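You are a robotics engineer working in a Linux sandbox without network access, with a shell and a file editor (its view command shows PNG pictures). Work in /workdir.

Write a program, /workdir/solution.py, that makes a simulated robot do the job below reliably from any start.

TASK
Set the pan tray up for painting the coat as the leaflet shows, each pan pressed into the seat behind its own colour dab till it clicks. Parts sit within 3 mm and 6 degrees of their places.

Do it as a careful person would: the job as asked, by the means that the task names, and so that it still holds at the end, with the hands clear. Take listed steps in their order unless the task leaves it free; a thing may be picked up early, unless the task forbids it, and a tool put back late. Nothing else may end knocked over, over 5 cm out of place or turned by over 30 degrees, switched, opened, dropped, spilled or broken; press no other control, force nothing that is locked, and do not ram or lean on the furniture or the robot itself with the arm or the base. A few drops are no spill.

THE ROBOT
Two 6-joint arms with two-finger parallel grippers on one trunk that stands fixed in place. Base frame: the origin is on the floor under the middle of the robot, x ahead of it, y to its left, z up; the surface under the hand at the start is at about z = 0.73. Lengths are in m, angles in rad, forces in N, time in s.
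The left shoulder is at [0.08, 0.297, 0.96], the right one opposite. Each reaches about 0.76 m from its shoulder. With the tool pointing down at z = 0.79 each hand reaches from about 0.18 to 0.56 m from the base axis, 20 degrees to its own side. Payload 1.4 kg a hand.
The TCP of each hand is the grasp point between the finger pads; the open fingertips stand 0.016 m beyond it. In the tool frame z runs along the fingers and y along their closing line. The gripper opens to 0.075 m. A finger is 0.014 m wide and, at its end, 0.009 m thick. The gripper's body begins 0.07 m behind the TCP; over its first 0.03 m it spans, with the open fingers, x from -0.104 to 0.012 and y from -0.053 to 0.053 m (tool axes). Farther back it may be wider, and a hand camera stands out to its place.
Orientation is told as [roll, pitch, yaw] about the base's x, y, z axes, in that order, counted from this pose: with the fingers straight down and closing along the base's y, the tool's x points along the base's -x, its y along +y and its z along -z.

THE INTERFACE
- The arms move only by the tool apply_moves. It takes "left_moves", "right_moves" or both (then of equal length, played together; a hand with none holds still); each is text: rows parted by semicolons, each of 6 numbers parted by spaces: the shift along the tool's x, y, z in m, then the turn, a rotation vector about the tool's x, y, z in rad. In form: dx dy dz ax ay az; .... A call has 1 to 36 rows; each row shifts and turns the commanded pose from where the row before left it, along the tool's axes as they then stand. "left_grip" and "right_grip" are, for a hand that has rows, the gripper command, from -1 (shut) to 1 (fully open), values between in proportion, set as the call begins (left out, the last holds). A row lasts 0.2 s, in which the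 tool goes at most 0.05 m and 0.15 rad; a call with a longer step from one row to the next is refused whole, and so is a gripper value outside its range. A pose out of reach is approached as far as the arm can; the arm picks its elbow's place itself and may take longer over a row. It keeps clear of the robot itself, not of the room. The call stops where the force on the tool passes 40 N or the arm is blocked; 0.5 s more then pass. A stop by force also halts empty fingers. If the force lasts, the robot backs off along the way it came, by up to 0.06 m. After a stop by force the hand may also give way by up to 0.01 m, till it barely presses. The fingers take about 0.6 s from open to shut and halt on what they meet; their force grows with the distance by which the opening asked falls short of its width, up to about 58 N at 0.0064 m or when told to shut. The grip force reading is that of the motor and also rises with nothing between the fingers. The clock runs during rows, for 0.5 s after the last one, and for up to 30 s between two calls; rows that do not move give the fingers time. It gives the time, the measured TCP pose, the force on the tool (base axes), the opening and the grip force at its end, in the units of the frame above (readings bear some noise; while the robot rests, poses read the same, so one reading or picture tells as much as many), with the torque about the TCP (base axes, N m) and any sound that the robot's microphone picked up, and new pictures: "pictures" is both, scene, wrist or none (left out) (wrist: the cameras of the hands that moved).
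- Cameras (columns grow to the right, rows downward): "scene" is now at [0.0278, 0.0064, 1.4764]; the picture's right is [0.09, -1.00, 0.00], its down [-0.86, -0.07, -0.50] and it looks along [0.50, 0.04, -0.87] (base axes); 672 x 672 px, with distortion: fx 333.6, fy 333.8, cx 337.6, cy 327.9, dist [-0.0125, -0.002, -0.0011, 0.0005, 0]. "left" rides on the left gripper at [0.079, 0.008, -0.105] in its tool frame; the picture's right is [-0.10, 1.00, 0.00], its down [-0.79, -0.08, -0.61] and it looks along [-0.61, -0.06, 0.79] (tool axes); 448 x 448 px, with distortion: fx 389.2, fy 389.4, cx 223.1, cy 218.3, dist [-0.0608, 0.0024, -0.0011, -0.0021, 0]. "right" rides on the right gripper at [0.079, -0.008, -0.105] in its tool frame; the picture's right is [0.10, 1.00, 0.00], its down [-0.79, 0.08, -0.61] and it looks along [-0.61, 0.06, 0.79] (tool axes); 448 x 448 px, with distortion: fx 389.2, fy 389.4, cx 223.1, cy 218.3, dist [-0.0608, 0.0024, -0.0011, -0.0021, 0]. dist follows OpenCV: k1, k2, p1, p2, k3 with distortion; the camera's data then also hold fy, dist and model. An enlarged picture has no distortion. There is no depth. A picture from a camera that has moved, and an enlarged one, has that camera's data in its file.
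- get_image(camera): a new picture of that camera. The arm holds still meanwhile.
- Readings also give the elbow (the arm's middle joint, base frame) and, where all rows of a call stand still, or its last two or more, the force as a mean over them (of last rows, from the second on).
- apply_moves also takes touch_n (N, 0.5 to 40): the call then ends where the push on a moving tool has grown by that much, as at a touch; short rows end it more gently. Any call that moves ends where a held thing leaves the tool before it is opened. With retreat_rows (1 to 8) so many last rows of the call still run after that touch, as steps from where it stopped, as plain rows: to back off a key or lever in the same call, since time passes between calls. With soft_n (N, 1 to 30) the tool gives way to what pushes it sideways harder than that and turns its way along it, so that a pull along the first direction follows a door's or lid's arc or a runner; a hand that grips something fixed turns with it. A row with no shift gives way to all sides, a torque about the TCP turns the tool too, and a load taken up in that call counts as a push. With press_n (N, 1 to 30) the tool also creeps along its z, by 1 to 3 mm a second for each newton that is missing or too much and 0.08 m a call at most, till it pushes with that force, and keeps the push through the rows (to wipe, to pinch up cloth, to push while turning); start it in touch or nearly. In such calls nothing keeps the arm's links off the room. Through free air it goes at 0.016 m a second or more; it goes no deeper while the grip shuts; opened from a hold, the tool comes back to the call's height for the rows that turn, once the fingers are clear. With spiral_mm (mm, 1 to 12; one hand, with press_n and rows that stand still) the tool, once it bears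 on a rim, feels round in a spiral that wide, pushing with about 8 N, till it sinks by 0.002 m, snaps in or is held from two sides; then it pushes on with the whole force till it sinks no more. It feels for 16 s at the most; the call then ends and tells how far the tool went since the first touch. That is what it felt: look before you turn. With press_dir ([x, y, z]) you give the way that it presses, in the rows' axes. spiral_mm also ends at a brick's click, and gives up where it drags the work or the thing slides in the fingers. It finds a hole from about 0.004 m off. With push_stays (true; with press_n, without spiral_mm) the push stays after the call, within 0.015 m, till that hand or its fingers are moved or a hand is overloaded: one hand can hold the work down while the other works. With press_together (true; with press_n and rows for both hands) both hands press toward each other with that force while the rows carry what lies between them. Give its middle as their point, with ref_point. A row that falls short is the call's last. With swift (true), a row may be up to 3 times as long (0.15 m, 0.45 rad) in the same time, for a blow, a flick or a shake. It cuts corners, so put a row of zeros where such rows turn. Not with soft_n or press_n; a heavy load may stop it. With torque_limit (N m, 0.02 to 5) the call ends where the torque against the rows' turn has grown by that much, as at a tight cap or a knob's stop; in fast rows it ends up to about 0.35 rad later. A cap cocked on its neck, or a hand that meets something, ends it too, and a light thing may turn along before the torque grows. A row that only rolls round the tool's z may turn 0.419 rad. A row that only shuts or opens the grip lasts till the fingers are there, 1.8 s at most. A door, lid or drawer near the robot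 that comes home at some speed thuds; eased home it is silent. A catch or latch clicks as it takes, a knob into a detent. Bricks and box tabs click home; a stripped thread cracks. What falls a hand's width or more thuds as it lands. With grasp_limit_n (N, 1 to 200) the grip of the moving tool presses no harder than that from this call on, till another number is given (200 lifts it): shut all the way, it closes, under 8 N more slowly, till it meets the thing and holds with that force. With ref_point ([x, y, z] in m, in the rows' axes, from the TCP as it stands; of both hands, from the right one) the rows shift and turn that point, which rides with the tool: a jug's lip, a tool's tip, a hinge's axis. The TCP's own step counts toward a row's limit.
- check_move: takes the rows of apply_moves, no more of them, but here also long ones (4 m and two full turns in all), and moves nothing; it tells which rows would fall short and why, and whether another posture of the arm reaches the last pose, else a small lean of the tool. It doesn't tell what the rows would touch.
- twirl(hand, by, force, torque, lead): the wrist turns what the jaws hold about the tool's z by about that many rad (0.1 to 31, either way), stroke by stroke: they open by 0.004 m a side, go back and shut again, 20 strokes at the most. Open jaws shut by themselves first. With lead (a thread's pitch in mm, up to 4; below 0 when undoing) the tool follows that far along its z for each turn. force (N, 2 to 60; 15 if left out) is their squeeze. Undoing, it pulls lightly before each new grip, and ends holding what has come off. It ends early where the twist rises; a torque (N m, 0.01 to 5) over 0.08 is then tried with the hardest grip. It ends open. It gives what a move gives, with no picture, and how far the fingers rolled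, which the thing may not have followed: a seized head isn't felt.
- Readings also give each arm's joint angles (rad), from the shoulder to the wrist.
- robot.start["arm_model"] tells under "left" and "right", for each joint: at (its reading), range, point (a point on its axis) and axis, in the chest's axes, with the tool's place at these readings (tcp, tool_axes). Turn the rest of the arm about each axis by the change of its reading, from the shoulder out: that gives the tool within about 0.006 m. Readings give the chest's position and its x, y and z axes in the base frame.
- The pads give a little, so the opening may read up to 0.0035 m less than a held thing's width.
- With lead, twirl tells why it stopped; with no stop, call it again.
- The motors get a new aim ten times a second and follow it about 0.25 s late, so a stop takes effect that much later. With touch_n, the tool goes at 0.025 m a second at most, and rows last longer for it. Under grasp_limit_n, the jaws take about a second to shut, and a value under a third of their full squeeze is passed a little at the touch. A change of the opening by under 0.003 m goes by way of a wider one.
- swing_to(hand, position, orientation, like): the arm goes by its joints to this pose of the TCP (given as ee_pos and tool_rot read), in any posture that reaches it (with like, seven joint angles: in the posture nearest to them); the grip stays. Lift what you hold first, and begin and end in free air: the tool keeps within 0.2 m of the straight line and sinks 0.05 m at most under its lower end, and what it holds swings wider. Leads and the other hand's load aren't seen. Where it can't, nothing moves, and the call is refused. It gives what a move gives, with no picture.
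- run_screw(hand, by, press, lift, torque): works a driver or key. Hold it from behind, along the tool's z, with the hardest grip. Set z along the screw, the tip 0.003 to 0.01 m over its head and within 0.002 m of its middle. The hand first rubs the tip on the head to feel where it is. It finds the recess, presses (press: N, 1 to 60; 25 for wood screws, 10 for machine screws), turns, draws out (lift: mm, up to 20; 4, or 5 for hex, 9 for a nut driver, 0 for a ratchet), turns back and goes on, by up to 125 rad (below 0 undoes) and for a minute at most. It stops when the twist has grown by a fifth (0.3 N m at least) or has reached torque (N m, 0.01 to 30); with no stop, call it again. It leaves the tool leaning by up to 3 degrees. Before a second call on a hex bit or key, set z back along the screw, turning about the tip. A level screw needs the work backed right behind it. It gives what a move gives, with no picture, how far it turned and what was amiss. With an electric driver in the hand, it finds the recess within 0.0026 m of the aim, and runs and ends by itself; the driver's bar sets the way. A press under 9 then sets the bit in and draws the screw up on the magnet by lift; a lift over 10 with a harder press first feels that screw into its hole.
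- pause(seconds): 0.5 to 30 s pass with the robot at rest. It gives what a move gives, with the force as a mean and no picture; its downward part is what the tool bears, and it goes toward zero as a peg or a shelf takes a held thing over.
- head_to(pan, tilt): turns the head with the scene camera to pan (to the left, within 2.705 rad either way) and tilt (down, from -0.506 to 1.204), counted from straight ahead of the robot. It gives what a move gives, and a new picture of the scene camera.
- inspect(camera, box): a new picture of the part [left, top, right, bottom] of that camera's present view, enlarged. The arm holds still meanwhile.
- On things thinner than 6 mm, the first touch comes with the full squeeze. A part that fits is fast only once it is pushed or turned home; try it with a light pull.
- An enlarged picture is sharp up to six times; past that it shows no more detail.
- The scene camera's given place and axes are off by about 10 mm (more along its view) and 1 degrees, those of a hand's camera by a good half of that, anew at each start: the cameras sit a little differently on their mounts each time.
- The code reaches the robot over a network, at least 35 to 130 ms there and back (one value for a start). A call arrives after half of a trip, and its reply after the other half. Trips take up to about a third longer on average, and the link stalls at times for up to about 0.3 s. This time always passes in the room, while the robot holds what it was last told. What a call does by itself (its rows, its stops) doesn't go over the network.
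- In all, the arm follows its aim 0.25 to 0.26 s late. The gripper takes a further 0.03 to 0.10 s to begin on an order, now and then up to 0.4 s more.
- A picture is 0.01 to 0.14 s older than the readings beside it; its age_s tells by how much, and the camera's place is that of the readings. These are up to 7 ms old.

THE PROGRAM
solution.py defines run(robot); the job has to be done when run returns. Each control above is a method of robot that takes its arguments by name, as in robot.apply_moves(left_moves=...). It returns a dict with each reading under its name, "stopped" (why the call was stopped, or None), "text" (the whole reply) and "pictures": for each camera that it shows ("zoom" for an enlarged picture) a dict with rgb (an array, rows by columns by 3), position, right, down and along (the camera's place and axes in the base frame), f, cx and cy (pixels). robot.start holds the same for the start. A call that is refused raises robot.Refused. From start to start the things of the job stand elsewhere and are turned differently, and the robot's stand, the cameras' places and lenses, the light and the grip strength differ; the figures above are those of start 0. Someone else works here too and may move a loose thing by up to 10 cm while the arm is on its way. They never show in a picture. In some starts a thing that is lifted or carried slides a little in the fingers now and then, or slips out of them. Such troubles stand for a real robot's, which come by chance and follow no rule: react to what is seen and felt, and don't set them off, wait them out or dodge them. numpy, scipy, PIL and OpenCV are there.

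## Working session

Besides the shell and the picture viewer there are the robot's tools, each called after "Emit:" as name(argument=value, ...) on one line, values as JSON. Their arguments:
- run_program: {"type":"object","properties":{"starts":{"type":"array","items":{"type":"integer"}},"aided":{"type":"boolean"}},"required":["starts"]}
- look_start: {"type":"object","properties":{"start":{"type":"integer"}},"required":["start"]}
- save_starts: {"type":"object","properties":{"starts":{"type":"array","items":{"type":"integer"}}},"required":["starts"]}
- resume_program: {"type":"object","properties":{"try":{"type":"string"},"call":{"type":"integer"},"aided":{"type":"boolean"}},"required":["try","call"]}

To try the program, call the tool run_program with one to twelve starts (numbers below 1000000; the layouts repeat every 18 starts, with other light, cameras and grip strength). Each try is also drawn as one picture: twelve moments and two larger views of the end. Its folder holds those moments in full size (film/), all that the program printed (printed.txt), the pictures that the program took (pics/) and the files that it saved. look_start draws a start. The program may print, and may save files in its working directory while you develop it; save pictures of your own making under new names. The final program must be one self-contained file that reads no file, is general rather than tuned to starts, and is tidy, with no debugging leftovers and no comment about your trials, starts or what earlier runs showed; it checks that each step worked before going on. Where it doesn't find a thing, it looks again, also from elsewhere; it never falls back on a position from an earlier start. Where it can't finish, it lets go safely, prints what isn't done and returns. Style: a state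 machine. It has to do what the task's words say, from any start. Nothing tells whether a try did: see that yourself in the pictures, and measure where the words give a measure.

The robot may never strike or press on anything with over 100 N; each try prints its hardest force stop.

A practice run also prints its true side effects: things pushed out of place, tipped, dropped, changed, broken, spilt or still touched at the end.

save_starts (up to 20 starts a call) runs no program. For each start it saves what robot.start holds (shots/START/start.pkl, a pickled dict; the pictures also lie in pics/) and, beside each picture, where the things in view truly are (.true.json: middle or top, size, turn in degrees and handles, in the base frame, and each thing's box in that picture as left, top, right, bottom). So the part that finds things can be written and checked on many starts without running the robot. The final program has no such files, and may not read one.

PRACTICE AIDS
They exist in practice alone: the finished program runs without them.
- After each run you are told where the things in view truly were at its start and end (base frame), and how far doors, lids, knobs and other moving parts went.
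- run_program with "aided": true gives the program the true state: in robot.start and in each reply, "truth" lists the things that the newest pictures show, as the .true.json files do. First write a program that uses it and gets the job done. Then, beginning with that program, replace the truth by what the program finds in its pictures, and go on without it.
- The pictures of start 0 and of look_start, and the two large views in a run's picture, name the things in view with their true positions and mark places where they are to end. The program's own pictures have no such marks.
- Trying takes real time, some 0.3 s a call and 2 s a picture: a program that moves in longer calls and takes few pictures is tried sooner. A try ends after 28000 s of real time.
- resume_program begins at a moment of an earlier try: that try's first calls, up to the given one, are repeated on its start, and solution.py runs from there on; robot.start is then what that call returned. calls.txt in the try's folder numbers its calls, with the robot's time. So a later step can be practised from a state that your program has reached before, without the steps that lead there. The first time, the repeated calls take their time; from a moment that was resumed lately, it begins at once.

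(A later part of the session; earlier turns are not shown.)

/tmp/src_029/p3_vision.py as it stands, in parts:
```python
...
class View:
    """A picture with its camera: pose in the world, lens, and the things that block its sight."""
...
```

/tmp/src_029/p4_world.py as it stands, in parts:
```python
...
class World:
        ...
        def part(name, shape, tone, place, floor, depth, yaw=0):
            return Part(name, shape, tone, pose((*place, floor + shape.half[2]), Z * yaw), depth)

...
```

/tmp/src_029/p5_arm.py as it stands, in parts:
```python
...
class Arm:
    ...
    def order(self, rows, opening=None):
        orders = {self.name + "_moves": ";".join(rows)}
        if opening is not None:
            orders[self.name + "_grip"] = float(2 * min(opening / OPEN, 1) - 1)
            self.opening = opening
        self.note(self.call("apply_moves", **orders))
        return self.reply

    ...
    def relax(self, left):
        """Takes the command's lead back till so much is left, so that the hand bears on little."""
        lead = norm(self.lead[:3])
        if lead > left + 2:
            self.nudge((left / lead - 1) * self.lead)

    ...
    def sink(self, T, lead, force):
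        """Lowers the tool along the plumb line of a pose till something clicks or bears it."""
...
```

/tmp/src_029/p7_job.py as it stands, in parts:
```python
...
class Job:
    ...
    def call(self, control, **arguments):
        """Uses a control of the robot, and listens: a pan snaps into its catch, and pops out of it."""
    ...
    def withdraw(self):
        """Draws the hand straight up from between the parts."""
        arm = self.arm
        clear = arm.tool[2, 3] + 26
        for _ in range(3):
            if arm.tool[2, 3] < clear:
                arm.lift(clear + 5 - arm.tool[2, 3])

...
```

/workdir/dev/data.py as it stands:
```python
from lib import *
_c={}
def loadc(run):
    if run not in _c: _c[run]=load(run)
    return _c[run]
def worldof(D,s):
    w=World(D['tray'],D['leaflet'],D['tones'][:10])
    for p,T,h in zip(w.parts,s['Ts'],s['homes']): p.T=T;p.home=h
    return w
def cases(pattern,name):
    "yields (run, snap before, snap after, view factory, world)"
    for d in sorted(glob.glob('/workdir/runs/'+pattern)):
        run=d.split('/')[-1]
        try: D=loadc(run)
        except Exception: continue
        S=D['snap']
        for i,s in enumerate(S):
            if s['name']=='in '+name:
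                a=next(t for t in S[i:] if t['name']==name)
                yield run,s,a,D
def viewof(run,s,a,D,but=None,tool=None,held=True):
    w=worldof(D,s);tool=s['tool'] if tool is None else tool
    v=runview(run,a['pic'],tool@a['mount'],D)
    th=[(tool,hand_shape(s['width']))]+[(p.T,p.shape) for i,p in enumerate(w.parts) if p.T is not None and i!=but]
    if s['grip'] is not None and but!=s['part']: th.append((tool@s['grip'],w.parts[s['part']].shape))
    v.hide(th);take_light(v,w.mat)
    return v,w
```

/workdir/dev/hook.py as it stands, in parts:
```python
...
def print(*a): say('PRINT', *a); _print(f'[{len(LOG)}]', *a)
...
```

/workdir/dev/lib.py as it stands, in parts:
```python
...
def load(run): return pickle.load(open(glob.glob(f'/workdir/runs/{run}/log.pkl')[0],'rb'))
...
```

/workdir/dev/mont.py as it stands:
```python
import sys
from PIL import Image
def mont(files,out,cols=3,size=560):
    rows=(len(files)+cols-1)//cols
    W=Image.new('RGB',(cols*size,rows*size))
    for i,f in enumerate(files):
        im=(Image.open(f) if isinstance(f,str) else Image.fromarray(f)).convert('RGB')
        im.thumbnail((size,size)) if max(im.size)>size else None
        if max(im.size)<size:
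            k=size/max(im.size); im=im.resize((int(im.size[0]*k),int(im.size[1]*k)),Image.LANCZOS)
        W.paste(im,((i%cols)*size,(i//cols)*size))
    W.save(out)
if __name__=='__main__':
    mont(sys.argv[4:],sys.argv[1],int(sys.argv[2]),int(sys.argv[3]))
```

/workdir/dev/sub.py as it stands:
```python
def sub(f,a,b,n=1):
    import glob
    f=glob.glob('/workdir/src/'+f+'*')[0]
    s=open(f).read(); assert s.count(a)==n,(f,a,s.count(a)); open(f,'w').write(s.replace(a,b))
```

```bash
cd /workdir; awk -F'[][ ]' '$2>=335 && $2<=385' runs/029_start133/trace.txt | cut -c1-170; ls runs/029_start133 | grep -E "ov_03[4-9]" | head -50
```

```text
[336 t474.2]   feel 0.89 w 37.3 grip-plan [ 3.   0.1 -0.3  0.2  0.4 -0. ]
[336 t474.2]   bearing 0.90 d [-0.3 -1.  -0.4 -0.1  0.2 -0. ] off [ 0.2  0.5  5.4  0.2 -0.6 -0. ] lead [-6.1 -0.4 -5.3]
[338 t475.5]   feel 0.90 w 37.3 grip-plan [ 3.   0.1 -0.3  0.2  0.3 -0. ]
[338 t475.5]   bearing 0.89 d [ 0.2  0.3  0.   0.  -0.1 -0. ] off [-0.1  0.4  5.4  0.  -0.5 -0. ] lead [-6.8 -0.5 -5.1]
[340 t477.0]   feel 0.90 w 37.3 grip-plan [ 3.   0.1 -0.2  0.2  0.4 -0. ]
[340 t477.0]   bearing 0.90 d [-0.2  0.3  0.1 -0.1 -0.1  0. ] off [-0.2  0.4  5.5  0.  -0.5  0. ] lead [-6.1 -1.2 -5. ]
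[342 t478.4]   feel 0.90 w 37.3 grip-plan [ 3.   0.1 -0.3  0.2  0.4 -0. ]
[342 t478.4]   bearing 0.89 d [-0.4  0.2  0.1 -0.1  0.1  0.2] off [-0.3  0.4  5.9 -0.3  0.1  0. ] lead [-5.9 -2.  -5.2]
[344 t479.9]   feel 0.90 w 37.3 grip-plan [ 3.   0.1 -0.3  0.1  0.4 -0. ]
[344 t479.9]   bearing 0.91 d [-0.7  1.5 -0.   0.  -0.   0.1] off [-0.3  0.3  5.9 -0.2  0.   0. ] lead [-5.8 -1.3 -5. ]
[346 t481.4]   feel 0.90 w 37.3 grip-plan [ 3.1  0.1 -0.4  0.1  0.4 -0. ]
[346 t481.4]   bearing 0.91 d [ 0.3 -0.1  0.2  0.1 -0.1 -0.1] off [-0.2  0.2  5.9 -0.2  0.  -0. ] lead [-4.8 -2.2 -4.8]
[348 t482.9]   feel 0.90 w 37.3 grip-plan [ 3.   0.1 -0.3  0.1  0.4 -0. ]
[348 t482.9]   bearing 0.91 d [-0.2  0.2 -0.1  0.   0.1  0.1] off [-0.   0.3  6.1  0.4  0.3 -0. ] lead [-4.5 -2.9 -5.3]
[350 t484.3]   feel 0.90 w 37.3 grip-plan [ 3.   0.1 -0.3  0.1  0.4 -0. ]
[350 t484.3]   bearing 0.90 d [-0.   0.1  0.1  0.   0.1 -0.1] off [-0.   0.3  6.1  0.4  0.3  0. ] lead [-3.8 -3.8 -4.9]
[352 t485.8]   feel 0.90 w 37.3 grip-plan [ 3.   0.1 -0.3  0.1  0.4 -0. ]
[352 t485.8]   bearing 0.91 d [-0.1 -0.  -0.1 -0.  -0.   0. ] off [-0.1  0.2  6.1  0.4  0.3  0. ] lead [-3.3 -4.8 -5.1]
[354 t487.3]   feel 0.90 w 37.3 grip-plan [ 3.1  0.1 -0.4  0.1  0.4 -0. ]
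[354 t487.3]   bearing 0.91 d [-0.3  0.1 -0.   0.1  0.   0.1] off [ 0.  -0.   6.   0.5  0.1 -0. ] lead [-2.9 -5.3 -4.9]
[356 t488.8]   feel 0.89 w 37.3 grip-plan [ 3.1  0.1 -0.4  0.1  0.4 -0. ]
[356 t488.8]   bearing 0.91 d [ 0.5 -0.   0.1  0.1 -0.1 -0. ] off [-0.  -0.1  6.1  0.5  0.2 -0. ] lead [-3.6 -4.2 -5. ]
[358 t490.2]   feel 0.90 w 37.3 grip-plan [ 3.1  0.1 -0.4  0.1  0.4 -0. ]
[358 t490.2]   bearing 0.91 d [ 0.4 -1.3 -0.   0.   0.1 -0.1] off [0.1 0.1 5.9 0.5 0.1 0. ] lead [-4.3 -4.5 -4.9]
[360 t491.7]   feel 0.90 w 37.3 grip-plan [ 3.1  0.1 -0.3  0.1  0.4 -0. ]
[360 t491.7]   bearing 0.92 d [ 1.1 -0.1  0.3  0.  -0.3 -0.2] off [-0.   0.3  5.9  0.1 -0.   0. ] lead [-4.3 -3.9 -4.7]
[362 t493.2]   feel 0.91 w 37.3 grip-plan [ 3.   0.1 -0.2  0.1  0.3 -0. ]
[362 t493.2]   bearing 0.91 d [-0.3 -0.2 -0.2 -0.   0.2 -0.1] off [ 0.   0.5  5.8  0.  -0.   0. ] lead [-5.7 -3.5 -5.2]
[364 t494.7]   feel 0.90 w 37.3 grip-plan [ 3.   0.1 -0.2  0.1  0.3 -0. ]
[364 t494.7]   bearing 0.91 d [-0.2 -0.4 -0.3 -0.1  0.1  0.1] off [-0.3  0.4  5.6  0.  -0.2  0. ] lead [-6.6 -3.1 -5.1]
[366 t496.2]   feel 0.90 w 37.3 grip-plan [ 2.9  0.1 -0.1  0.1  0.3 -0. ]
[366 t496.2]   bearing 0.90 d [ 0.1 -0.   0.  -0.1 -0.  -0.1] off [-0.4  0.5  5.5 -0.1 -0.3 -0. ] lead [-7.3 -2.5 -5. ]
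[368 t497.7]   feel 0.90 w 37.3 grip-plan [ 3.   0.1 -0.1  0.1  0.3 -0. ]
[368 t497.7]   bearing 0.89 d [ 0.3  0.   0.4  0.  -0.1 -0.1] off [-1.8  0.6  5.6 -0.2 -0.1 -0. ] lead [-6.5 -1.7 -4.7]
[370 t499.2]   feel 0.89 w 37.3 grip-plan [ 3.   0.1 -0.2  0.1  0.3 -0. ]
[370 t499.2]   bearing 0.89 d [ 0.1  0.  -0.2  0.1 -0.   0.1] off [-2.8  1.   5.9 -0.3  0.   0. ] lead [-5.1 -1.  -5.4]
[372 t500.6]   feel 0.88 w 37.3 grip-plan [ 3.   0.1 -0.3  0.1  0.4 -0. ]
[372 t500.6]   bearing 0.91 d [-0.5  0.1 -0.1 -0.1  0.1 -0.1] off [-2.5  1.   6.1 -0.3  0.2 -0. ] lead [-3.9 -0.8 -5.2]
[374 t502.1]   feel 0.89 w 37.3 grip-plan [ 3.   0.1 -0.2  0.1  0.4 -0. ]
[374 t502.1]   bearing 0.91 d [-0.1  0.   0.1 -0.   0.   0.1] off [-1.5  1.3  6.3 -0.5  0.3 -0. ] lead [-3.2 -1.1 -5.1]
[376 t503.6]   feel 0.89 w 37.3 grip-plan [ 3.   0.1 -0.2  0.1  0.4 -0. ]
[376 t503.6]   bearing 0.90 d [-0.8  0.4 -0.3 -0.   0.   0.1] off [-1.3  1.2  6.1 -0.5  0.3 -0. ] lead [-3.  -0.7 -5.1]
[378 t505.1]   feel 0.86 w 37.3 grip-plan [ 2.9  0.1 -0.1  0.1  0.4 -0. ]
[378 t505.1]   bearing 0.88 d [ 0.1  0.4  0.2  0.  -0.  -0. ] off [-1.   1.   6.  -0.5  0.3  0. ] lead [-1.9 -0.3 -4.8]
[380 t506.6]   feel 0.90 w 37.3 grip-plan [ 2.9  0.1 -0.1  0.1  0.4 -0. ]
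[380 t506.6]   bearing 0.90 d [-0.2 -0.   0.1 -0.1 -0.   0.1] off [ 0.1  0.7  5.8 -0.2  0.1  0. ] lead [-2.   0.  -4.6]
[382 t508.1]   feel 0.90 w 37.3 grip-plan [ 2.9  0.1 -0.1  0.1  0.4 -0. ]
[382 t508.1]   bearing 0.90 d [-0.2  0.2  0.  -0.   0.  -0. ] off [ 0.1  0.7  5.7 -0.3  0.1 -0. ] lead [-3.2 -0.5 -4.9]
[384 t509.6]   feel 0.90 w 37.3 grip-plan [ 3.   0.1 -0.2  0.1  0.4 -0. ]
[384 t509.6]   bearing 0.89 d [ 0.1 -0.2 -0.1  0.1 -0.   0.2] off [ 0.1  0.7  5.4  0.2 -0.4 -0. ] lead [-4.  -1.2 -4.7]
ov_0340_feel.jpg
ov_0340_tray.jpg
ov_0342_feel.jpg
ov_0342_tray.jpg
ov_0344_feel.jpg
ov_0344_tray.jpg
ov_0346_feel.jpg
ov_0346_tray.jpg
ov_0348_feel.jpg
ov_0348_tray.jpg
ov_0350_feel.jpg
ov_0350_tray.jpg
ov_0352_feel.jpg
ov_0352_tray.jpg
ov_0354_feel.jpg
ov_0354_tray.jpg
ov_0356_feel.jpg
ov_0356_tray.jpg
ov_0358_feel.jpg
ov_0358_tray.jpg
ov_0360_feel.jpg
ov_0360_tray.jpg
ov_0362_feel.jpg
ov_0362_tray.jpg
ov_0364_feel.jpg
ov_0364_tray.jpg
ov_0366_feel.jpg
ov_0366_tray.jpg
ov_0368_feel.jpg
ov_0368_tray.jpg
ov_0370_feel.jpg
ov_0370_tray.jpg
ov_0372_feel.jpg
ov_0372_tray.jpg
ov_0374_feel.jpg
ov_0374_tray.jpg
ov_0376_feel.jpg
ov_0376_tray.jpg
ov_0378_feel.jpg
ov_0378_tray.jpg
ov_0380_feel.jpg
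ov_0380_tray.jpg
ov_0382_feel.jpg
ov_0382_tray.jpg
ov_0384_feel.jpg
ov_0384_tray.jpg
ov_0386_feel.jpg
ov_0386_tray.jpg
ov_0388_feel.jpg
ov_0388_tray.jpg
```

```bash
cd /workdir; awk -F'[][ ]' '$2>=280 && $2<=334' runs/029_start133/trace.txt | cut -c1-170; ls runs/029_start133 | grep -E "ov_0(29|30|31)" | tr '\n' ' '
```

```text
[290 t425.6]   sink 12 miss [0.1 0.6 0.1] lead [  0.3  -4.1 -16. ] Fz 6.1
[291 t425.6]   feel 0.85 w 37.5 grip-plan [-0.6  0.  -0.6 -0.4 -0.5 -0. ]
[291 t425.6]   bearing 0.91 d [-0.4 -0.2  1.   0.1  0.1  0.1] off [-0.2  0.5  1.3  0.3  0.   0. ] lead [  0.3  -4.1 -16. ]
[292 t427.2]   pressed: clicked False eased False
[296 t430.9]   bearing 0.93 d [ 0.9 -0.  -1.8  0.  -0.  -0.1] 
[296 t430.9]   check 0.83 off [-0.1  0.7  1.1  0.1 -0.3  0. ] home True
[296 t430.9] == front dipper at [ 492. -320.  750.] tilt 17: right c1.7 w38/52 lean 17,0 slack 35,41 
[298 t436.6]   spot 0.85 d [ 2.1 11.   5.  -0.  -0.   0. ] err [ 3.1 17.5  1.   0.6  2.   0.1]
[301 t439.9]   spot 0.84 d [-1.2 -0.   0.3  0.  -0.  -0. ] err [ 1.9 17.5  1.3  0.6  2.   0.1]
[307 t447.1]   feel 0.84 w 37.3 grip-plan [ 2.7  0.2  0.4  0.3  0.2 -0. ]
[309 t451.5]   feel 0.90 w 37.3 grip-plan [ 2.9  0.2  0.1  0.3  0.3 -0. ]
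[309 t451.5]   bearing 0.91 d [-0.5 -0.1  0.7 -0.2  0.1  0.1] off [ 1.9  0.1 25.8  0.5 -0.4 -0. ] lead [0. 0. 0.]
[313 t455.0]   feel 0.89 w 37.3 grip-plan [ 2.8  0.2  0.1  0.2  0.3 -0. ]
[313 t455.0]   bearing 0.91 d [ 0.3 -0.7 -0.2 -0.   0.  -0.1] off [ 1.  -0.5  8.6 -0.1  0.  -0. ] lead [0.3 1.3 1.9]
[323 t465.3]   sink 10 miss [0.6 0.2 3.9] lead [ -3.4  -0.  -15.4] Fz 7.4
[324 t465.3]   feel 0.88 w 37.3 grip-plan [ 2.8  0.2  0.2  0.2  0.3 -0. ]
[324 t465.3]   bearing 0.91 d [-0.2  0.   1.2  0.  -0.1  0. ] off [ 0.5  0.2  5.   0.1 -0.2 -0. ] lead [ -3.4  -0.  -15.4]
[325 t466.9]   pressed: clicked False eased False
[326 t466.9]   feel 0.90 w 37.3 grip-plan [ 2.9  0.1  0.1  0.2  0.3 -0. ]
[326 t466.9]   bearing 0.91 d [-0.2 -0.  -0.8 -0.   0.1  0. ] off [ 0.6  0.2  5.5  0.1 -0.1  0. ] lead [-1.2 -0.  -5.1]
[328 t468.4]   feel 0.91 w 37.3 grip-plan [ 2.9  0.1 -0.1  0.2  0.3 -0. ]
[328 t468.4]   bearing 0.91 d [ 0.1 -0.2 -0.1 -0.   0.  -0.1] off [ 0.4  0.2  5.5  0.1 -0.1 -0. ] lead [-2.1 -0.1 -5. ]
[330 t469.8]   feel 0.91 w 37.3 grip-plan [ 3.   0.1 -0.2  0.2  0.3 -0. ]
[330 t469.8]   bearing 0.91 d [-0.1  0.2  0.1 -0.   0.  -0. ] off [ 0.4  0.2  5.6  0.1 -0.1  0. ] lead [-3.4  0.3 -4.9]
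[332 t471.3]   feel 0.90 w 37.3 grip-plan [ 3.   0.1 -0.2  0.2  0.4 -0. ]
[332 t471.3]   bearing 0.91 d [ 0.1 -0.4 -0.1 -0.  -0.1 -0. ] off [ 0.3  0.3  5.5  0.3 -0.3  0. ] lead [-4.4  0.1 -4.9]
[334 t472.7]   feel 0.89 w 37.3 grip-plan [ 3.   0.1 -0.3  0.2  0.4 -0. ]
[334 t472.7]   bearing 0.92 d [ 0.7  0.9  0.3  0.1 -0.1  0. ] off [ 0.3  0.5  5.4  0.1 -0.6 -0. ] lead [-4.8  0.9 -4.7]
ov_0291_feel.jpg ov_0291_tray.jpg ov_0296_check.jpg ov_0296_tray.jpg ov_0298_spot.jpg ov_0301_spot.jpg ov_0307_feel.jpg ov_0309_feel.jpg ov_0309_tray.jpg ov_0313_feel.jpg ov_0313_tray.jpg 
```

```bash
cd /workdir; R=runs/029_start133; python3 dev/mont.py /tmp/m.png 3 600 $R/ov_0301_spot.jpg $R/ov_0307_feel.jpg $R/ov_0324_feel.jpg $R/ov_0324_tray.jpg $R/ov_0452_feel.jpg $R/ov_0291_feel.jpg
```

```text
(no output)
```

View /tmp/m.png

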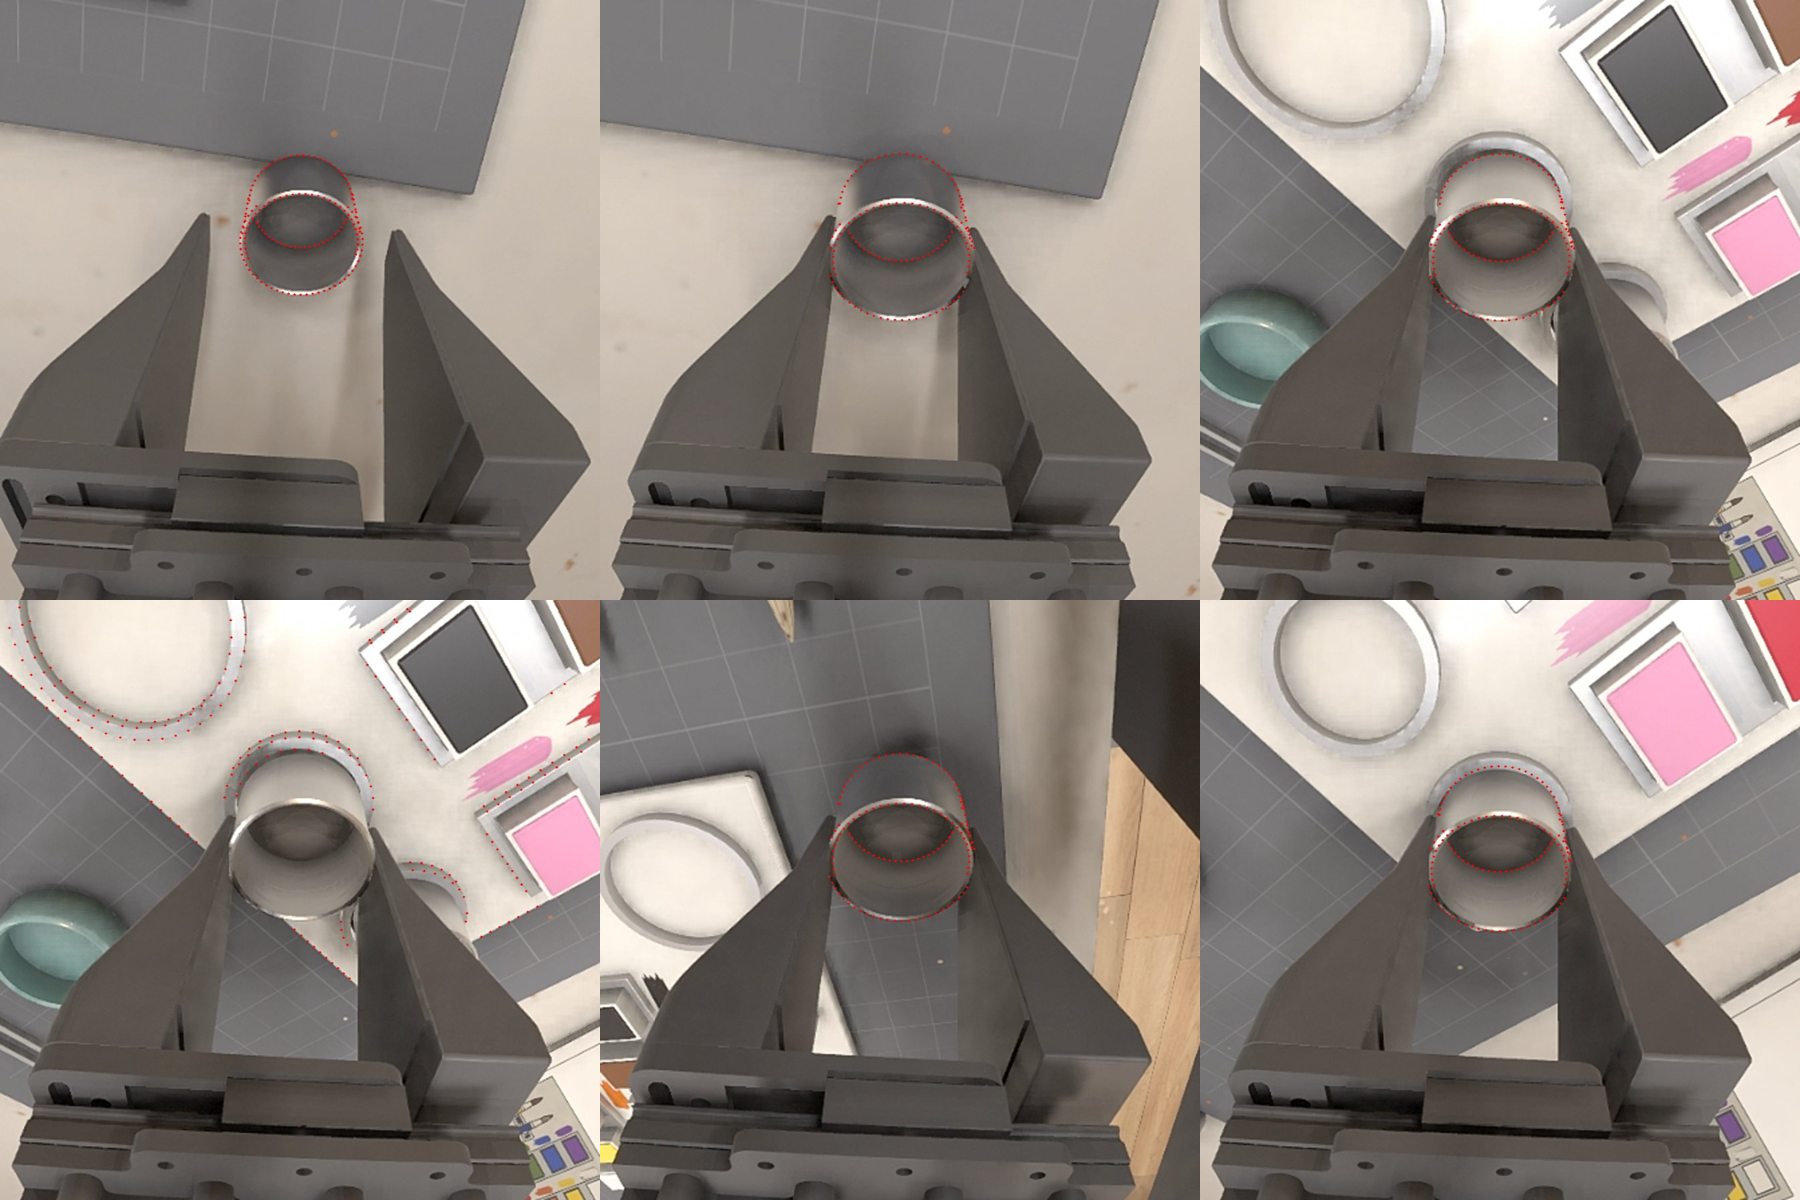

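```bash
cd /workdir; grep -h "PRINT" runs/02[6-9]_*/trace.txt | sed -E 's/^\[[0-9]+ t[0-9.]+\] PRINT //; s/pan [0-9] of the (back|front) row/pan/; s/(back|front) dipper/dipper/; s/(blue|yellow) brush/brush/' | cut -c1-90 | sort | uniq -c | sort -rn; grep -l "anew" runs/02[0-9]_*/trace.txt; grep -c "secure" runs/02[6-9]_*/trace.txt | grep -v ":0"
```

```text
     21 pan: the right arm was stopped: stopped in row 5 (right hand): the force on the tool passe
     12 pan: no hand can get hold of it
     11 brush: it does not sit in its seat
      5 pan: the left hand does not get to its aim
      5 Not done: pan is not in its place.
      4 pan: the right arm was stopped: stopped in row 4 (right hand): the force on the tool passe
      4 Not done: brush is not in its place.
      3 pan: it sits badly in the fingers
      3 pan: it does not sit in its seat
      2 pan: it does not click, and is to be set in anew
      2 dipper: the hand's camera does not make out the tray
      2 dipper: no hand can get hold of it
      2 dipper: it does not go into its seat
      2 brush: the hand's camera does not make out the tray
      2 brush rest: no hand can get hold of it
      2 brush rest: it does not go into its seat
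      2 Not done: brush rest is not in its place.
      1 pan: the right hand does not get to its aim
      1 pan: the right arm was stopped: stopped in row 1 (right hand): the force on the tool passe
      1 pan: the left arm was stopped: stopped in row 8 (left hand): the held thing left the tool;
      1 dipper: the right arm was stopped: stopped in row 16 (right hand): the held thing left the
      1 brush rest: the right hand does not get to its aim
      1 brush rest: the fingers did not close on it
      1 brush rest: it does not sit in its seat
      1 Not done: dipper is not in its place.
runs/020_start17/trace.txt
runs/029_start130/trace.txt
runs/027_start100/trace.txt:1
runs/027_start101/trace.txt:5
runs/027_start105/trace.txt:2
runs/027_start106/trace.txt:1
runs/027_start108/trace.txt:2
runs/027_start14/trace.txt:2
runs/028_start109/trace.txt:3
runs/028_start111/trace.txt:6
runs/028_start114/trace.txt:2
runs/028_start116/trace.txt:1
runs/028_start118/trace.txt:3
runs/028_start119/trace.txt:1
runs/029_start126/trace.txt:1
runs/029_start127/trace.txt:5
runs/029_start130/trace.txt:9
runs/029_start131/trace.txt:2
runs/029_start132/trace.txt:2
```

```bash
cd /workdir; for f in $(grep -l "secure" runs/02[7-9]_*/trace.txt); do echo $f; grep -E "heard: .*pop|secure|anew" $f | cut -c1-110; done
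```

```text
runs/027_start100/trace.txt
[277 t412.5]   MOVE {'left_grip': 0.22666666666666657} F [0.8, -0.2, 1.6] w 0.0465  heard: pop
[292 t433.9]   secure pan 1 of the front row catches 6 clicked 6
runs/027_start101/trace.txt
[78 t150.2]   secure pan 2 of the back row catches 2 clicked 2
[126 t208.1]   secure pan 3 of the back row catches 3 clicked 3
[257 t371.1]   MOVE {'left_grip': -0.264} F [-1.5, 1.3, 0.4] w 0.0275  heard: pop
[281 t396.0]   secure pan 3 of the front row catches 7 clicked 8
[292 t409.0]   secure pan 2 of the front row catches 8 clicked 8
[335 t461.9]   secure pan 4 of the front row catches 9 clicked 9
runs/027_start105/trace.txt
[134 t218.5]   secure pan 4 of the back row catches 4 clicked 4
[219 t371.3]   secure pan 5 of the back row catches 5 clicked 5
runs/027_start106/trace.txt
[54 t105.2]   secure pan 1 of the back row catches 1 clicked 1
runs/027_start108/trace.txt
[168 t285.3]   MOVE {'right_grip': -0.264} F [1.2, 0.8, 1.7] w 0.0277  heard: pop
[186 t304.6]   secure pan 5 of the back row catches 4 clicked 5
[199 t328.7]   secure pan 4 of the back row catches 5 clicked 5
runs/027_start14/trace.txt
[144 t245.9]   MOVE {'left_grip': -0.264} F [0.0, -0.3, 1.7] w 0.0276  heard: pop
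[168 t272.4]   secure pan 5 of the back row catches 4 clicked 5
[180 t287.6]   secure pan 4 of the back row catches 5 clicked 5
runs/028_start109/trace.txt
[276 t444.7]   secure pan 3 of the back row catches 3 clicked 3
[361 t573.4]   MOVE {} F [7.1, 4.4, -1.5] w 0.0274  heard: pop
[372 t584.8]   secure pan 5 of the back row catches 5 clicked 5
[578 t894.6]   MOVE {} F [0.6, -0.5, -0.5] w 0.0275  heard: pop
[589 t907.1]   secure pan 5 of the front row catches 10 clicked 10
runs/028_start111/trace.txt
[102 t180.8]   secure pan 3 of the back row catches 3 clicked 3
[128 t217.0]   MOVE {'left_grip': -0.264} F [-1.3, 0.6, 2.5] w 0.0277  heard: pop
[140 t230.8]   secure pan 4 of the back row catches 4 clicked 4
[166 t267.4]   MOVE {'left_grip': -0.264} F [-1.9, 0.8, 0.7] w 0.0275  heard: pop
[190 t295.7]   secure pan 5 of the back row catches 4 clicked 5
[201 t310.7]   secure pan 4 of the back row catches 5 clicked 5
[326 t480.2]   secure pan 4 of the front row catches 9 clicked 9
[369 t537.6]   secure pan 5 of the front row catches 10 clicked 10
runs/028_start114/trace.txt
[329 t512.2]   MOVE {'left_grip': -0.264} F [-0.7, 0.8, 0.5] w 0.0278  heard: pop
[352 t538.5]   secure pan 5 of the front row catches 9 clicked 10
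[362 t550.4]   secure pan 4 of the front row catches 10 clicked 10
runs/028_start116/trace.txt
[276 t437.8]   MOVE {} F [0.2, 0.2, -1.2] w 0.0276  heard: pop
[290 t452.1]   secure pan 5 of the back row catches 5 clicked 5
runs/028_start118/trace.txt
[146 t245.6]   MOVE {} F [0.7, -0.5, -0.3] w 0.0279  heard: pop
[158 t258.3]   secure pan 4 of the back row catches 4 clicked 4
[410 t617.6]   MOVE {'left_grip': -0.264} F [-1.3, 0.8, -0.4] w 0.0277  heard: pop
[428 t637.9]   secure pan 4 of the front row catches 8 clicked 9
[438 t655.4]   secure pan 3 of the front row catches 9 clicked 9
runs/028_start119/trace.txt
[65 t126.9]   MOVE {'left_grip': -0.264} F [1.5, -0.5, 2.9] w 0.0278  heard: pop
[80 t144.5]   secure pan 2 of the back row catches 2 clicked 2
runs/029_start126/trace.txt
[172 t279.4]   MOVE {} F [-0.6, -0.6, -0.5] w 0.0276  heard: pop
[182 t290.2]   secure pan 5 of the back row catches 5 clicked 5
runs/029_start127/trace.txt
[240 t402.7]   secure pan 3 of the back row catches 3 clicked 3
[329 t526.2]   MOVE {'right_grip': -0.21066666666666667} F [1.1, 1.7, 2.2] w 0.0296  heard: pop
[330 t528.0]   MOVE {} F [0.1, -0.1, -0.9] w 0.0296  heard: pop
[341 t540.1]   secure pan 5 of the back row catches 4 clicked 5
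[354 t567.2]   secure pan 4 of the back row catches 5 clicked 5
[410 t634.6]   MOVE {} F [-1.0, 0.1, 3.8] w 0.0327  heard: pop
[461 t685.1]   secure pan 1 of the front row catches 7 clicked 7
[569 t844.1]   MOVE {} F [8.5, 5.2, -0.7] w 0.0277  heard: pop
[580 t857.4]   secure pan 5 of the front row catches 10 clicked 10
runs/029_start130/trace.txt
[211 t339.9]   MOVE {} F [0.2, 0.4, 0.0] w 0.0275  heard: pop
[227 t357.2]   secure pan 5 of the back row catches 5 clicked 5
[308 t448.9] PRINT pan 1 of the front row: it does not click, and is to be set in anew
[311 t453.1]   secure pan 1 of the front row catches 5 clicked 5
[319 t463.7]   MOVE {} F [1.7, -0.6, -0.8] w 0.0227  heard: pop
[358 t516.8]   secure pan 5 of the back row catches 5 clicked 6
[380 t541.2]   secure pan 4 of the back row catches 5 clicked 6
[401 t577.4]   secure pan 3 of the back row catches 5 clicked 6
[426 t605.9]   secure pan 2 of the back row catches 5 clicked 6
[442 t623.5] PRINT pan 2 of the back row: it does not click, and is to be set in anew
[444 t626.7]   secure pan 1 of the back row catches 5 clicked 5
[545 t812.3]   secure pan 2 of the front row catches 6 clicked 6
[640 t941.2]   MOVE {} F [-0.9, 0.2, 3.2] w 0.0225  heard: pop
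[661 t965.8]   secure pan 4 of the front row catches 8 clicked 8
runs/029_start131/trace.txt
[308 t431.1]   MOVE {'left_grip': -0.264} F [-1.9, 1.4, 1.5] w 0.0278  heard: pop
[332 t457.8]   secure pan 5 of the front row catches 9 clicked 10
[343 t476.1]   secure pan 4 of the front row catches 10 clicked 10
runs/029_start132/trace.txt
[316 t452.3]   MOVE {'left_grip': -0.264} F [-2.0, 1.5, 2.9] w 0.0277  heard: pop
[317 t454.1]   MOVE {} F [1.7, -1.0, -0.3] w 0.0277  heard: pop
[329 t468.4]   secure pan 5 of the front row catches 9 clicked 10
[343 t484.9]   secure pan 4 of the front row catches 10 clicked 10
```

```bash
cd /workdir; grep -rhoE "heard: .{0,60}" runs/*/trace.txt runs/*/printed.txt runs/*/calls.txt 2>/dev/null | sed -E 's/[0-9.]+/#/g' | cut -c1-60 | sort | uniq -c | sort -rn | head -20
```

```text
    617 heard: snap
     43 heard: pop
      7 heard: snap | stops so far: #, the hardest at # N
      1 heard: snap', 'stopped in row # (left hand): it sank and bea
      1 heard: snap', "stopped in row # (left hand): the force on th
```

```bash
cd /workdir/dev; python3 - <<'EOF'
from sub import sub
sub('p5','''    def order(self, rows, opening=None):
        orders = {self.name + "_moves": ";".join(rows)}
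''','''    def order(self, rows, opening=None, **orders):
        orders[self.name + "_moves"] = ";".join(rows)
''')
sub('p5','''        return View(self.call("get_image", camera=self.name)["pictures"][self.name], self.tool @ self.mount)''',
'''        """The hand camera's picture. It comes with a row at rest, whose reply also tells of a late sound."""
        picture = self.order([STILL], pictures="wrist")["pictures"][self.name]
        return View(picture, self.tool @ self.mount)''')
sub('p7','''        arm.sink(aim, 22, 14)
        part.home =''','''        arm.sink(aim, 22, 14)
        arm.relax(4)
        part.home =''')
sub('p7','''            part.post = None
        arm.relax(4)
        self.withdraw()''','''            part.post = None
        self.withdraw()''')
EOF
cd ..; awk -F'[][ ]' '$2>=325 && $2<=356' runs/029_start127/trace.txt | cut -c1-150; sed -n 328,345p runs/029_start127/calls.txt | cut -c1-200
```

```text
[328 t524.8]   MOVE {} F [-1.1, -0.1, 3.9] w 0.0225  heard: snap
[328 t524.8]   sink 9 miss [ 0.7  0.3 -1.4] lead [-3.1 -2.3 -8.5] Fz 3.9
[328 t524.8]   pressed: clicked True eased False
[329 t526.2]   MOVE {'right_grip': -0.21066666666666667} F [1.1, 1.7, 2.2] w 0.0296  heard: pop
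[330 t528.0]   MOVE {} F [0.1, -0.1, -0.9] w 0.0296  heard: pop
[332 t529.2]   bearing 0.95 d [-0.1  0.  -0.5  0.   0.  -0.1] 
[332 t529.2]   check 0.94 off [-0.2 -0.2 -0.8  0.4  0.3 -0.1] home False
[334 t531.4]   bearing 0.92 d [ 0.7 -0.7  0.  -0.1 -0.2 -0.1] 
[339 t537.2]   MOVE {} F [2.5, 1.4, 2.0] w 0.0051  heard: snap
[339 t537.2]   sink 4 miss [ 2.7  0.7 -0.6] lead [-0.6  0.4  1.4] Fz 2.0
[341 t540.1]   secure pan 5 of the back row catches 4 clicked 5
[341 t540.1]   choose
[343 t554.3]   revisit
[344 t554.3]   bearing 0.93 d [ 1.6  0.3 -0.1  0.1 -0.2  0.2] 
[344 t554.3]   check 0.85 off [ 0.7 -0.3 -1.1 -0.   0.7 -0.9] home False
[346 t557.5]   bearing 0.96 d [-1.  -2.1 -0.3 -0.1 -0.2 -0.2] 
[352 t564.2]   MOVE {} F [-1.2, 0.4, 0.7] w 0.0029  heard: snap
[352 t564.2]   sink 5 miss [ 0.5 -0.1 -0.7] lead [-2.  -1.4 -2. ] Fz 0.7
[354 t567.2]   secure pan 4 of the back row catches 5 clicked 5
[354 t567.2] == pan 1 of the front row at [568. 217. 745.] tilt 1: left c7.4 w24/38 lean 20,20 slack 55,50 
[356 t570.7]   spot 1.00 d [ 1.1  0.1  0.7  0.1  0.1 -0. ] err [-8.7 -1.6  3.2 -1.  -2.1  1.4]
328 524.8 s apply_moves
329 526.2 s apply_moves
330 528.0 s apply_moves
331 529.2 s apply_moves
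332 529.3 s get_image
333 531.4 s apply_moves
334 531.5 s get_image
335 533.1 s apply_moves
336 534.2 s apply_moves
337 535.2 s apply_moves
338 536.2 s apply_moves
339 537.2 s apply_moves
340 538.9 s apply_moves
341 540.1 s apply_moves
342 547.1 s apply_moves
343 554.3 s apply_moves
344 554.4 s get_image
345 557.5 s apply_moves
```

```bash
cd /workdir; awk -F'[][ ]' '$2>=314 && $2<=345' runs/029_start132/trace.txt | cut -c1-150; cat > /tmp/q.py <<'EOF'
import pickle
L=pickle.load(open('runs/029_start132/log.pkl','rb'))['log']
for i in range(322,343):
    n,k,r=L[i-1]
    print(i,n,r.get('left_ee_pos'),r.get('left_tool_rot'),r.get('heard'))
EOF
python3 /tmp/q.py
```

```text
[315 t451.0]   MOVE {} F [-1.9, 1.5, 2.0] w 0.0226  heard: snap
[315 t451.0]   sink 9 miss [ 0.4  0.2 -2.1] lead [-1.3 -0.8 -5.7] Fz 2.0
[315 t451.0]   pressed: clicked True eased False
[316 t452.3]   MOVE {'left_grip': -0.264} F [-2.0, 1.5, 2.9] w 0.0277  heard: pop
[317 t454.1]   MOVE {} F [1.7, -1.0, -0.3] w 0.0277  heard: pop
[319 t455.2]   bearing 0.97 d [-1.3 -1.3 -0.3  0.1  0.2 -0.1] 
[319 t455.2]   check 0.94 off [ 1.3 -0.2 -1.9 -0.1  1.2 -0.4] home False
[321 t458.2]   bearing 0.97 d [-0.2 -0.1  0.9 -0.1 -0.   0. ] 
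[327 t465.3]   MOVE {} F [6.7, -3.9, 2.2] w 0.0032  heard: snap
[327 t465.3]   sink 4 miss [-0.8 -1.4  0.1] lead [ 0.6  1.3 -2.3] Fz 2.2
[329 t468.4]   secure pan 5 of the front row catches 9 clicked 10
[329 t468.4]   choose
[330 t470.5]   revisit
[331 t470.5]   bearing 0.95 d [ 0.8 -0.5 -0.3  0.1 -0.1  0. ] 
[331 t470.5]   check 0.97 off [ 1.2 -0.2 -1.7 -0.3  1.3 -0.3] home False
[333 t472.9]   bearing 0.98 d [-0.5  0.4  0.8  0.   0.1 -0. ] 
[341 t482.1]   MOVE {} F [-3.6, 1.2, 2.9] w 0.0035  heard: snap
[341 t482.1]   sink 6 miss [-0.  -0.3 -0.8] lead [ 2.7 -0.2 -2.9] Fz 2.9
[343 t484.9]   secure pan 4 of the front row catches 10 clicked 10
[344 t491.4] == back dipper at [ 603. -118.  753.] tilt 0: right c10.4 w38/52 lean 30,30 slack 43,36 
322 apply_moves [0.5093, 0.0451, 0.7895] [0.032, -0.303, -0.03] None
323 apply_moves [0.5091, 0.0462, 0.7866] [0.032, -0.303, -0.03] None
324 apply_moves [0.5084, 0.0465, 0.7835] [0.035, -0.3, -0.03] None
325 apply_moves [0.5083, 0.0461, 0.7821] [0.035, -0.298, -0.031] None
326 apply_moves [0.5083, 0.0455, 0.7808] [0.035, -0.3, -0.031] None
327 apply_moves [0.5077, 0.0443, 0.779] [0.035, -0.302, -0.033] snap
328 apply_moves [0.5047, 0.0452, 0.8017] [0.038, -0.283, -0.036] None
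329 apply_moves [0.506, 0.0463, 0.8109] [0.038, -0.284, -0.033] None
330 apply_moves [0.4985, 0.0811, 0.7974] [0.038, -0.316, -0.044] None
331 get_image None None None
332 apply_moves [0.51, 0.0822, 0.8082] [0.026, -0.321, -0.031] None
333 get_image None None None
334 apply_moves [0.5059, 0.0838, 0.7848] [0.038, -0.292, -0.032] None
335 apply_moves [0.5069, 0.0828, 0.7836] [0.036, -0.291, -0.031] None
336 apply_moves [0.5075, 0.0824, 0.78] [0.03, -0.302, -0.032] None
337 apply_moves [0.5074, 0.0811, 0.7793] [0.03, -0.302, -0.032] None
338 apply_moves [0.5076, 0.0823, 0.7782] [0.029, -0.302, -0.028] None
339 apply_moves [0.5078, 0.082, 0.778] [0.029, -0.302, -0.028] None
340 apply_moves [0.5081, 0.0822, 0.7779] [0.029, -0.302, -0.028] None
341 apply_moves [0.5079, 0.0818, 0.7778] [0.031, -0.295, -0.027] snap
342 apply_moves [0.5049, 0.0832, 0.8015] [0.037, -0.279, -0.032] None
```

```bash
cd /workdir; cat > solution.py <<'EOF'
import numpy as np
from scipy.spatial.transform import Rotation
def run(robot):
    r=robot.pause(seconds=0.5)
    R=Rotation.from_euler('xyz',r['left_tool_rot']).as_matrix()@np.diag([-1.,1,-1])
    steps=[(0,0,-2)]*4+[(0,0,0)]*2+[(0,0,15)]*2+[(-.3,12.3,0)]*3+[(0,0,0)]*2+[(0,0,-8)]*3+[(0,0,-2)]*5+[(0,0,0)]*2
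    rows=';'.join(' '.join(f'{v:.6f}' for v in list(R.T@np.array(s)/1000)+[0,0,0]) for s in steps)
    r=robot.apply_moves(left_moves=rows)
    print(repr(r.get('heard'))); print(r['text'][-400:], r['left_ee_pos'])
    for _ in range(2):
        r=robot.apply_moves(left_moves=' '.join(f'{v:.6f}' for v in list(R.T@np.array((0,0,-3))/1000)+[0,0,0])+';0 0 0 0 0 0')
        print(repr(r.get('heard')), r['left_ee_pos'])
    r=robot.apply_moves(left_moves=' '.join(f'{v:.6f}' for v in list(R.T@np.array((0,0,45))/1000)+[0,0,0])+';0 0 0 0 0 0')
    print(repr(r.get('heard')))
EOF
```

```text
(no output)
```

Emit:
resume_program(try="029_start132", call=325)

```text
start 132: the program ran to its end; ended at 471 s after 5 calls; force stops 0; side effects: none; picture: runs/032_start132/film.png
truly, at the start (base frame, m): steel dipper middle [0.327, -0.02, 0.753], turned 159.0 degrees; steel dipper middle [0.607, -0.123, 0.753], turned 18.0 degrees; mixing dish middle [0.309, -0.178, 0.745], turned 150.0 degrees; blue sable brush middle [0.376, -0.172, 0.751], turned 180.0 degrees; yellow sable brush middle [0.436, -0.172, 0.751], turned 180.0 degrees; olive green pan middle [0.37, 0.385, 0.745], turned -90.0 degrees; ultramarine blue pan middle [0.37, 0.327, 0.745], turned -90.0 degrees; lemon yellow pan middle [0.37, 0.269, 0.745], turned -90.0 degrees; crimson red pan middle [0.445, 0.385, 0.745], turned -90.0 degrees; chestnut orange pan middle [0.445, 0.327, 0.745], turned -90.0 degrees; rose pink pan middle [0.445, 0.269, 0.745], turned -90.0 degrees; white pan middle [0.52, 0.385, 0.745], turned -90.0 degrees; black pan middle [0.533, 0.34, 0.745], turned 92.0 degrees; violet pan middle [0.53, 0.255, 0.745], turned 43.0 degrees; umber brown pan middle [0.6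, 0.365, 0.745], turned 120.0 degrees; pan tray work mat middle [0.49, 0.08, 0.742], turned -90.0 degrees
truly, at the end (base frame, m): steel dipper middle [0.327, -0.02, 0.753], turned 159.0 degrees; steel dipper middle [0.607, -0.123, 0.753], turned 18.0 degrees; mixing dish middle [0.308, -0.178, 0.744], turned 150.0 degrees; black brush rest middle [0.592, -0.235, 0.75], turned 50.0 degrees; blue sable brush middle [0.376, -0.172, 0.751], turned 180.0 degrees; yellow sable brush middle [0.436, -0.172, 0.751], turned 180.0 degrees; olive green pan middle [0.504, 0.114, 0.757], turned 90.0 degrees; ultramarine blue pan middle [0.504, 0.151, 0.756], turned 89.0 degrees; lemon yellow pan middle [0.57, 0.151, 0.758], turned -88.0 degrees; crimson red pan middle [0.568, 0.077, 0.757], turned -90.0 degrees; chestnut orange pan middle [0.568, 0.114, 0.756], turned -90.0 degrees; rose pink pan middle [0.568, 0.04, 0.757], turned -90.0 degrees; white pan middle [0.574, 0.188, 0.758], turned -88.0 degrees; black pan middle [0.504, 0.04, 0.756], turned 90.0 degrees; violet pan middle [0.504, 0.188, 0.756], turned 90.0 degrees; umber brown pan middle [0.504, 0.077, 0.756], turned 89.0 degrees
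None
.2]
right_ft_torque: [0.01, -0.01, 0.02]
right_width: 0.075
right_finger_force: 0.2
right_joint angles: [-0.614, -0.052, 0.0, 1.857, 1.33, 1.597, -0.623]
right_elbow: [0.0643, -0.3043, 1.2238]
left joints allow a turn about the tool's z of: [2.443, -1.571]
chest position: [0.0001, -0.0001, 0.9601]
chest axes: [[1.0, 0.0, 0.0001], [0.0, 1.0, 0.0], [-0.0001, 0.0, 1.0]]
head pan, tilt: [0.002, 1.049] [0.5074, 0.0824, 0.7776]
None [0.5074, 0.0824, 0.7776]
None [0.5073, 0.0824, 0.7775]
None
```

```bash
cd /workdir; ls runs/032_start132 runs/032_start132/film | head -40; cat runs/032_start132/calls.txt | tail -8; cat dev/ends.py; python3 dev/ends.py 029 132 | cut -c1-200
```

```text
runs/032_start132:
calls.txt
film
film.png
printed.txt
solution.py

runs/032_start132/film:
00_0s.png
01_55s.png
02_79s.png
03_98s.png
04_124s.png
05_147s.png
06_184s.png
07_216s.png
08_269s.png
09_317s.png
10_407s.png
11_471s.png
323 459.1 s apply_moves
324 460.1 s apply_moves
325 461.1 s apply_moves
326 462.2 s pause
327 467.5 s apply_moves
328 468.5 s apply_moves
329 469.5 s apply_moves
330 470.5 s apply_moves
# ends.py RUN : montage of the tray in the last scene zoom of each start
import sys,glob,os
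from data import *
from mont import mont
ims=[]
for d in sorted(glob.glob(f'/workdir/runs/{sys.argv[1]}_start*'),key=lambda d:int(d.split('start')[-1])):
    run=d.split('/')[-1]
    if len(sys.argv)>2 and run.split('start')[-1] not in sys.argv[2:]: continue
    D=loadc(run)
    k=[i for i,(n,a,r) in enumerate(D['log']) if n=='inspect'][-2]
    v=runview(run,k+1,None,D);v.camera=D['mend']@v.told;p=dict(rgb=v.rgb)
    g=np.array([(x,y,14) for x in np.arange(115,-115,-.5) for y in np.arange(150,-150,-.5)])
    px=v.project(apply(D['tray'],g)).reshape(460,600,2).astype(np.float32)
    im=np.uint8(255*(cv2.remap(p['rgb'],px[...,0],px[...,1],cv2.INTER_CUBIC)/255.)**0.7).copy()
    cv2.putText(im,run,(5,20),0,0.6,(255,0,0),2);ims.append(im)
while len(ims)%3: ims.append(0*ims[0])
cv2.imwrite('/tmp/ends.jpg',np.vstack([np.hstack(ims[i:i+3]) for i in range(0,len(ims),3)])[...,::-1])
```

View /workdir/runs/032_start132/film/11_471s.png

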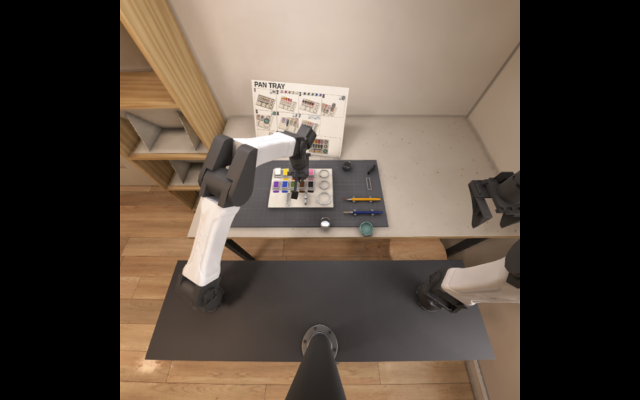

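View /tmp/ends.jpg

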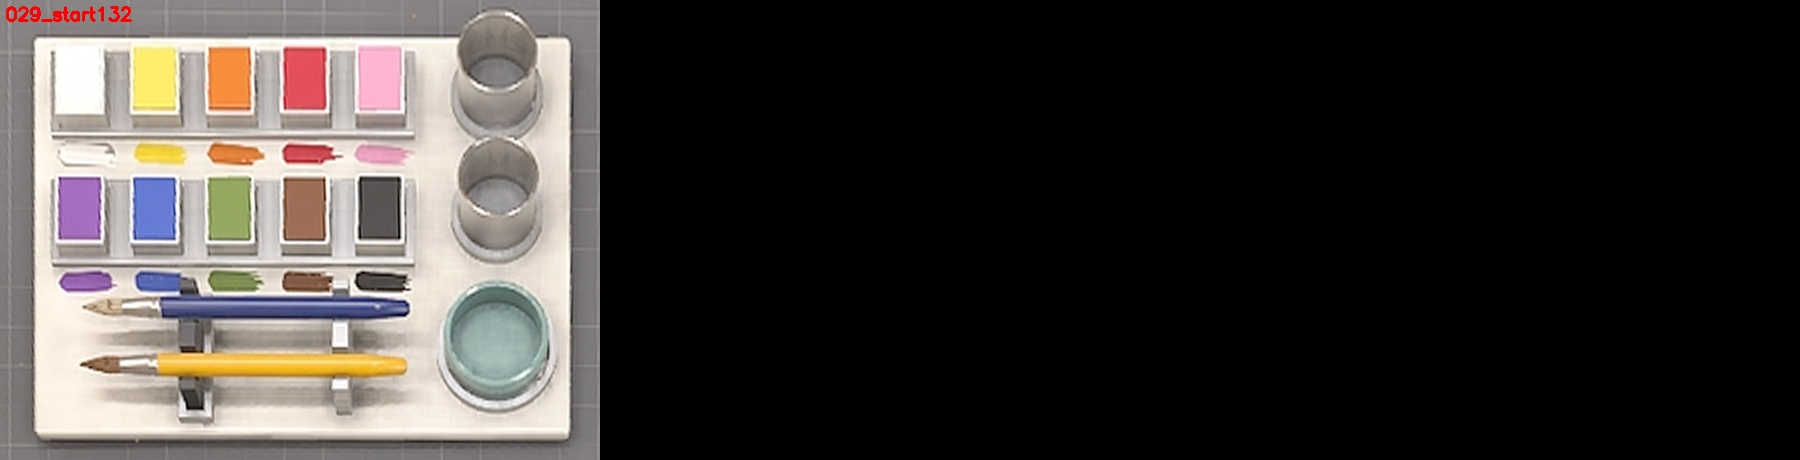

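```bash
cd /workdir; grep -m2 -E "snap|==" runs/029_start132/trace.txt | cut -c1-150; cat > solution.py <<'EOF'
import numpy as np
from scipy.spatial.transform import Rotation
def run(robot):
    r=robot.pause(seconds=0.5)
    R=Rotation.from_euler('xyz',r['left_tool_rot']).as_matrix()@np.diag([-1.,1,-1])
    def go(steps):
        rows=';'.join(' '.join(f'{v:.6f}' for v in list(R.T@np.array((0,0,s))/1000)+[0,0,0]) for s in steps)
        r=robot.apply_moves(left_moves=rows)
        print(steps, repr(r.get('heard')), r['left_ee_pos'], r['left_width'], [l for l in r['text'].split('\n') if 'heard' in l])
    go([-1,0])
    go([4]*3+[0]); go([-4]*3+[0])
    go([4]*3+[0]*3+[-4]*3+[0]*3)
    go(([4]*3+[0]*3+[-4]*3+[0]*3)*2)
    go([4]*4+[0]); go([-4]*4+[0])
    go([4]*4+[0]*3+[-4]*4+[0]*3)
    go(([4]*4+[0]*3+[-4]*4+[0]*3)*2)
EOF
```

```text
[12 t60.2] == pan 1 of the back row at [513. 390. 745.] tilt 0: left c7.4 w24/38 lean 20,20 slack 65,54 
[36 t90.8]   MOVE {} F [0.0, 0.1, 4.2] w 0.0224  heard: snap
```

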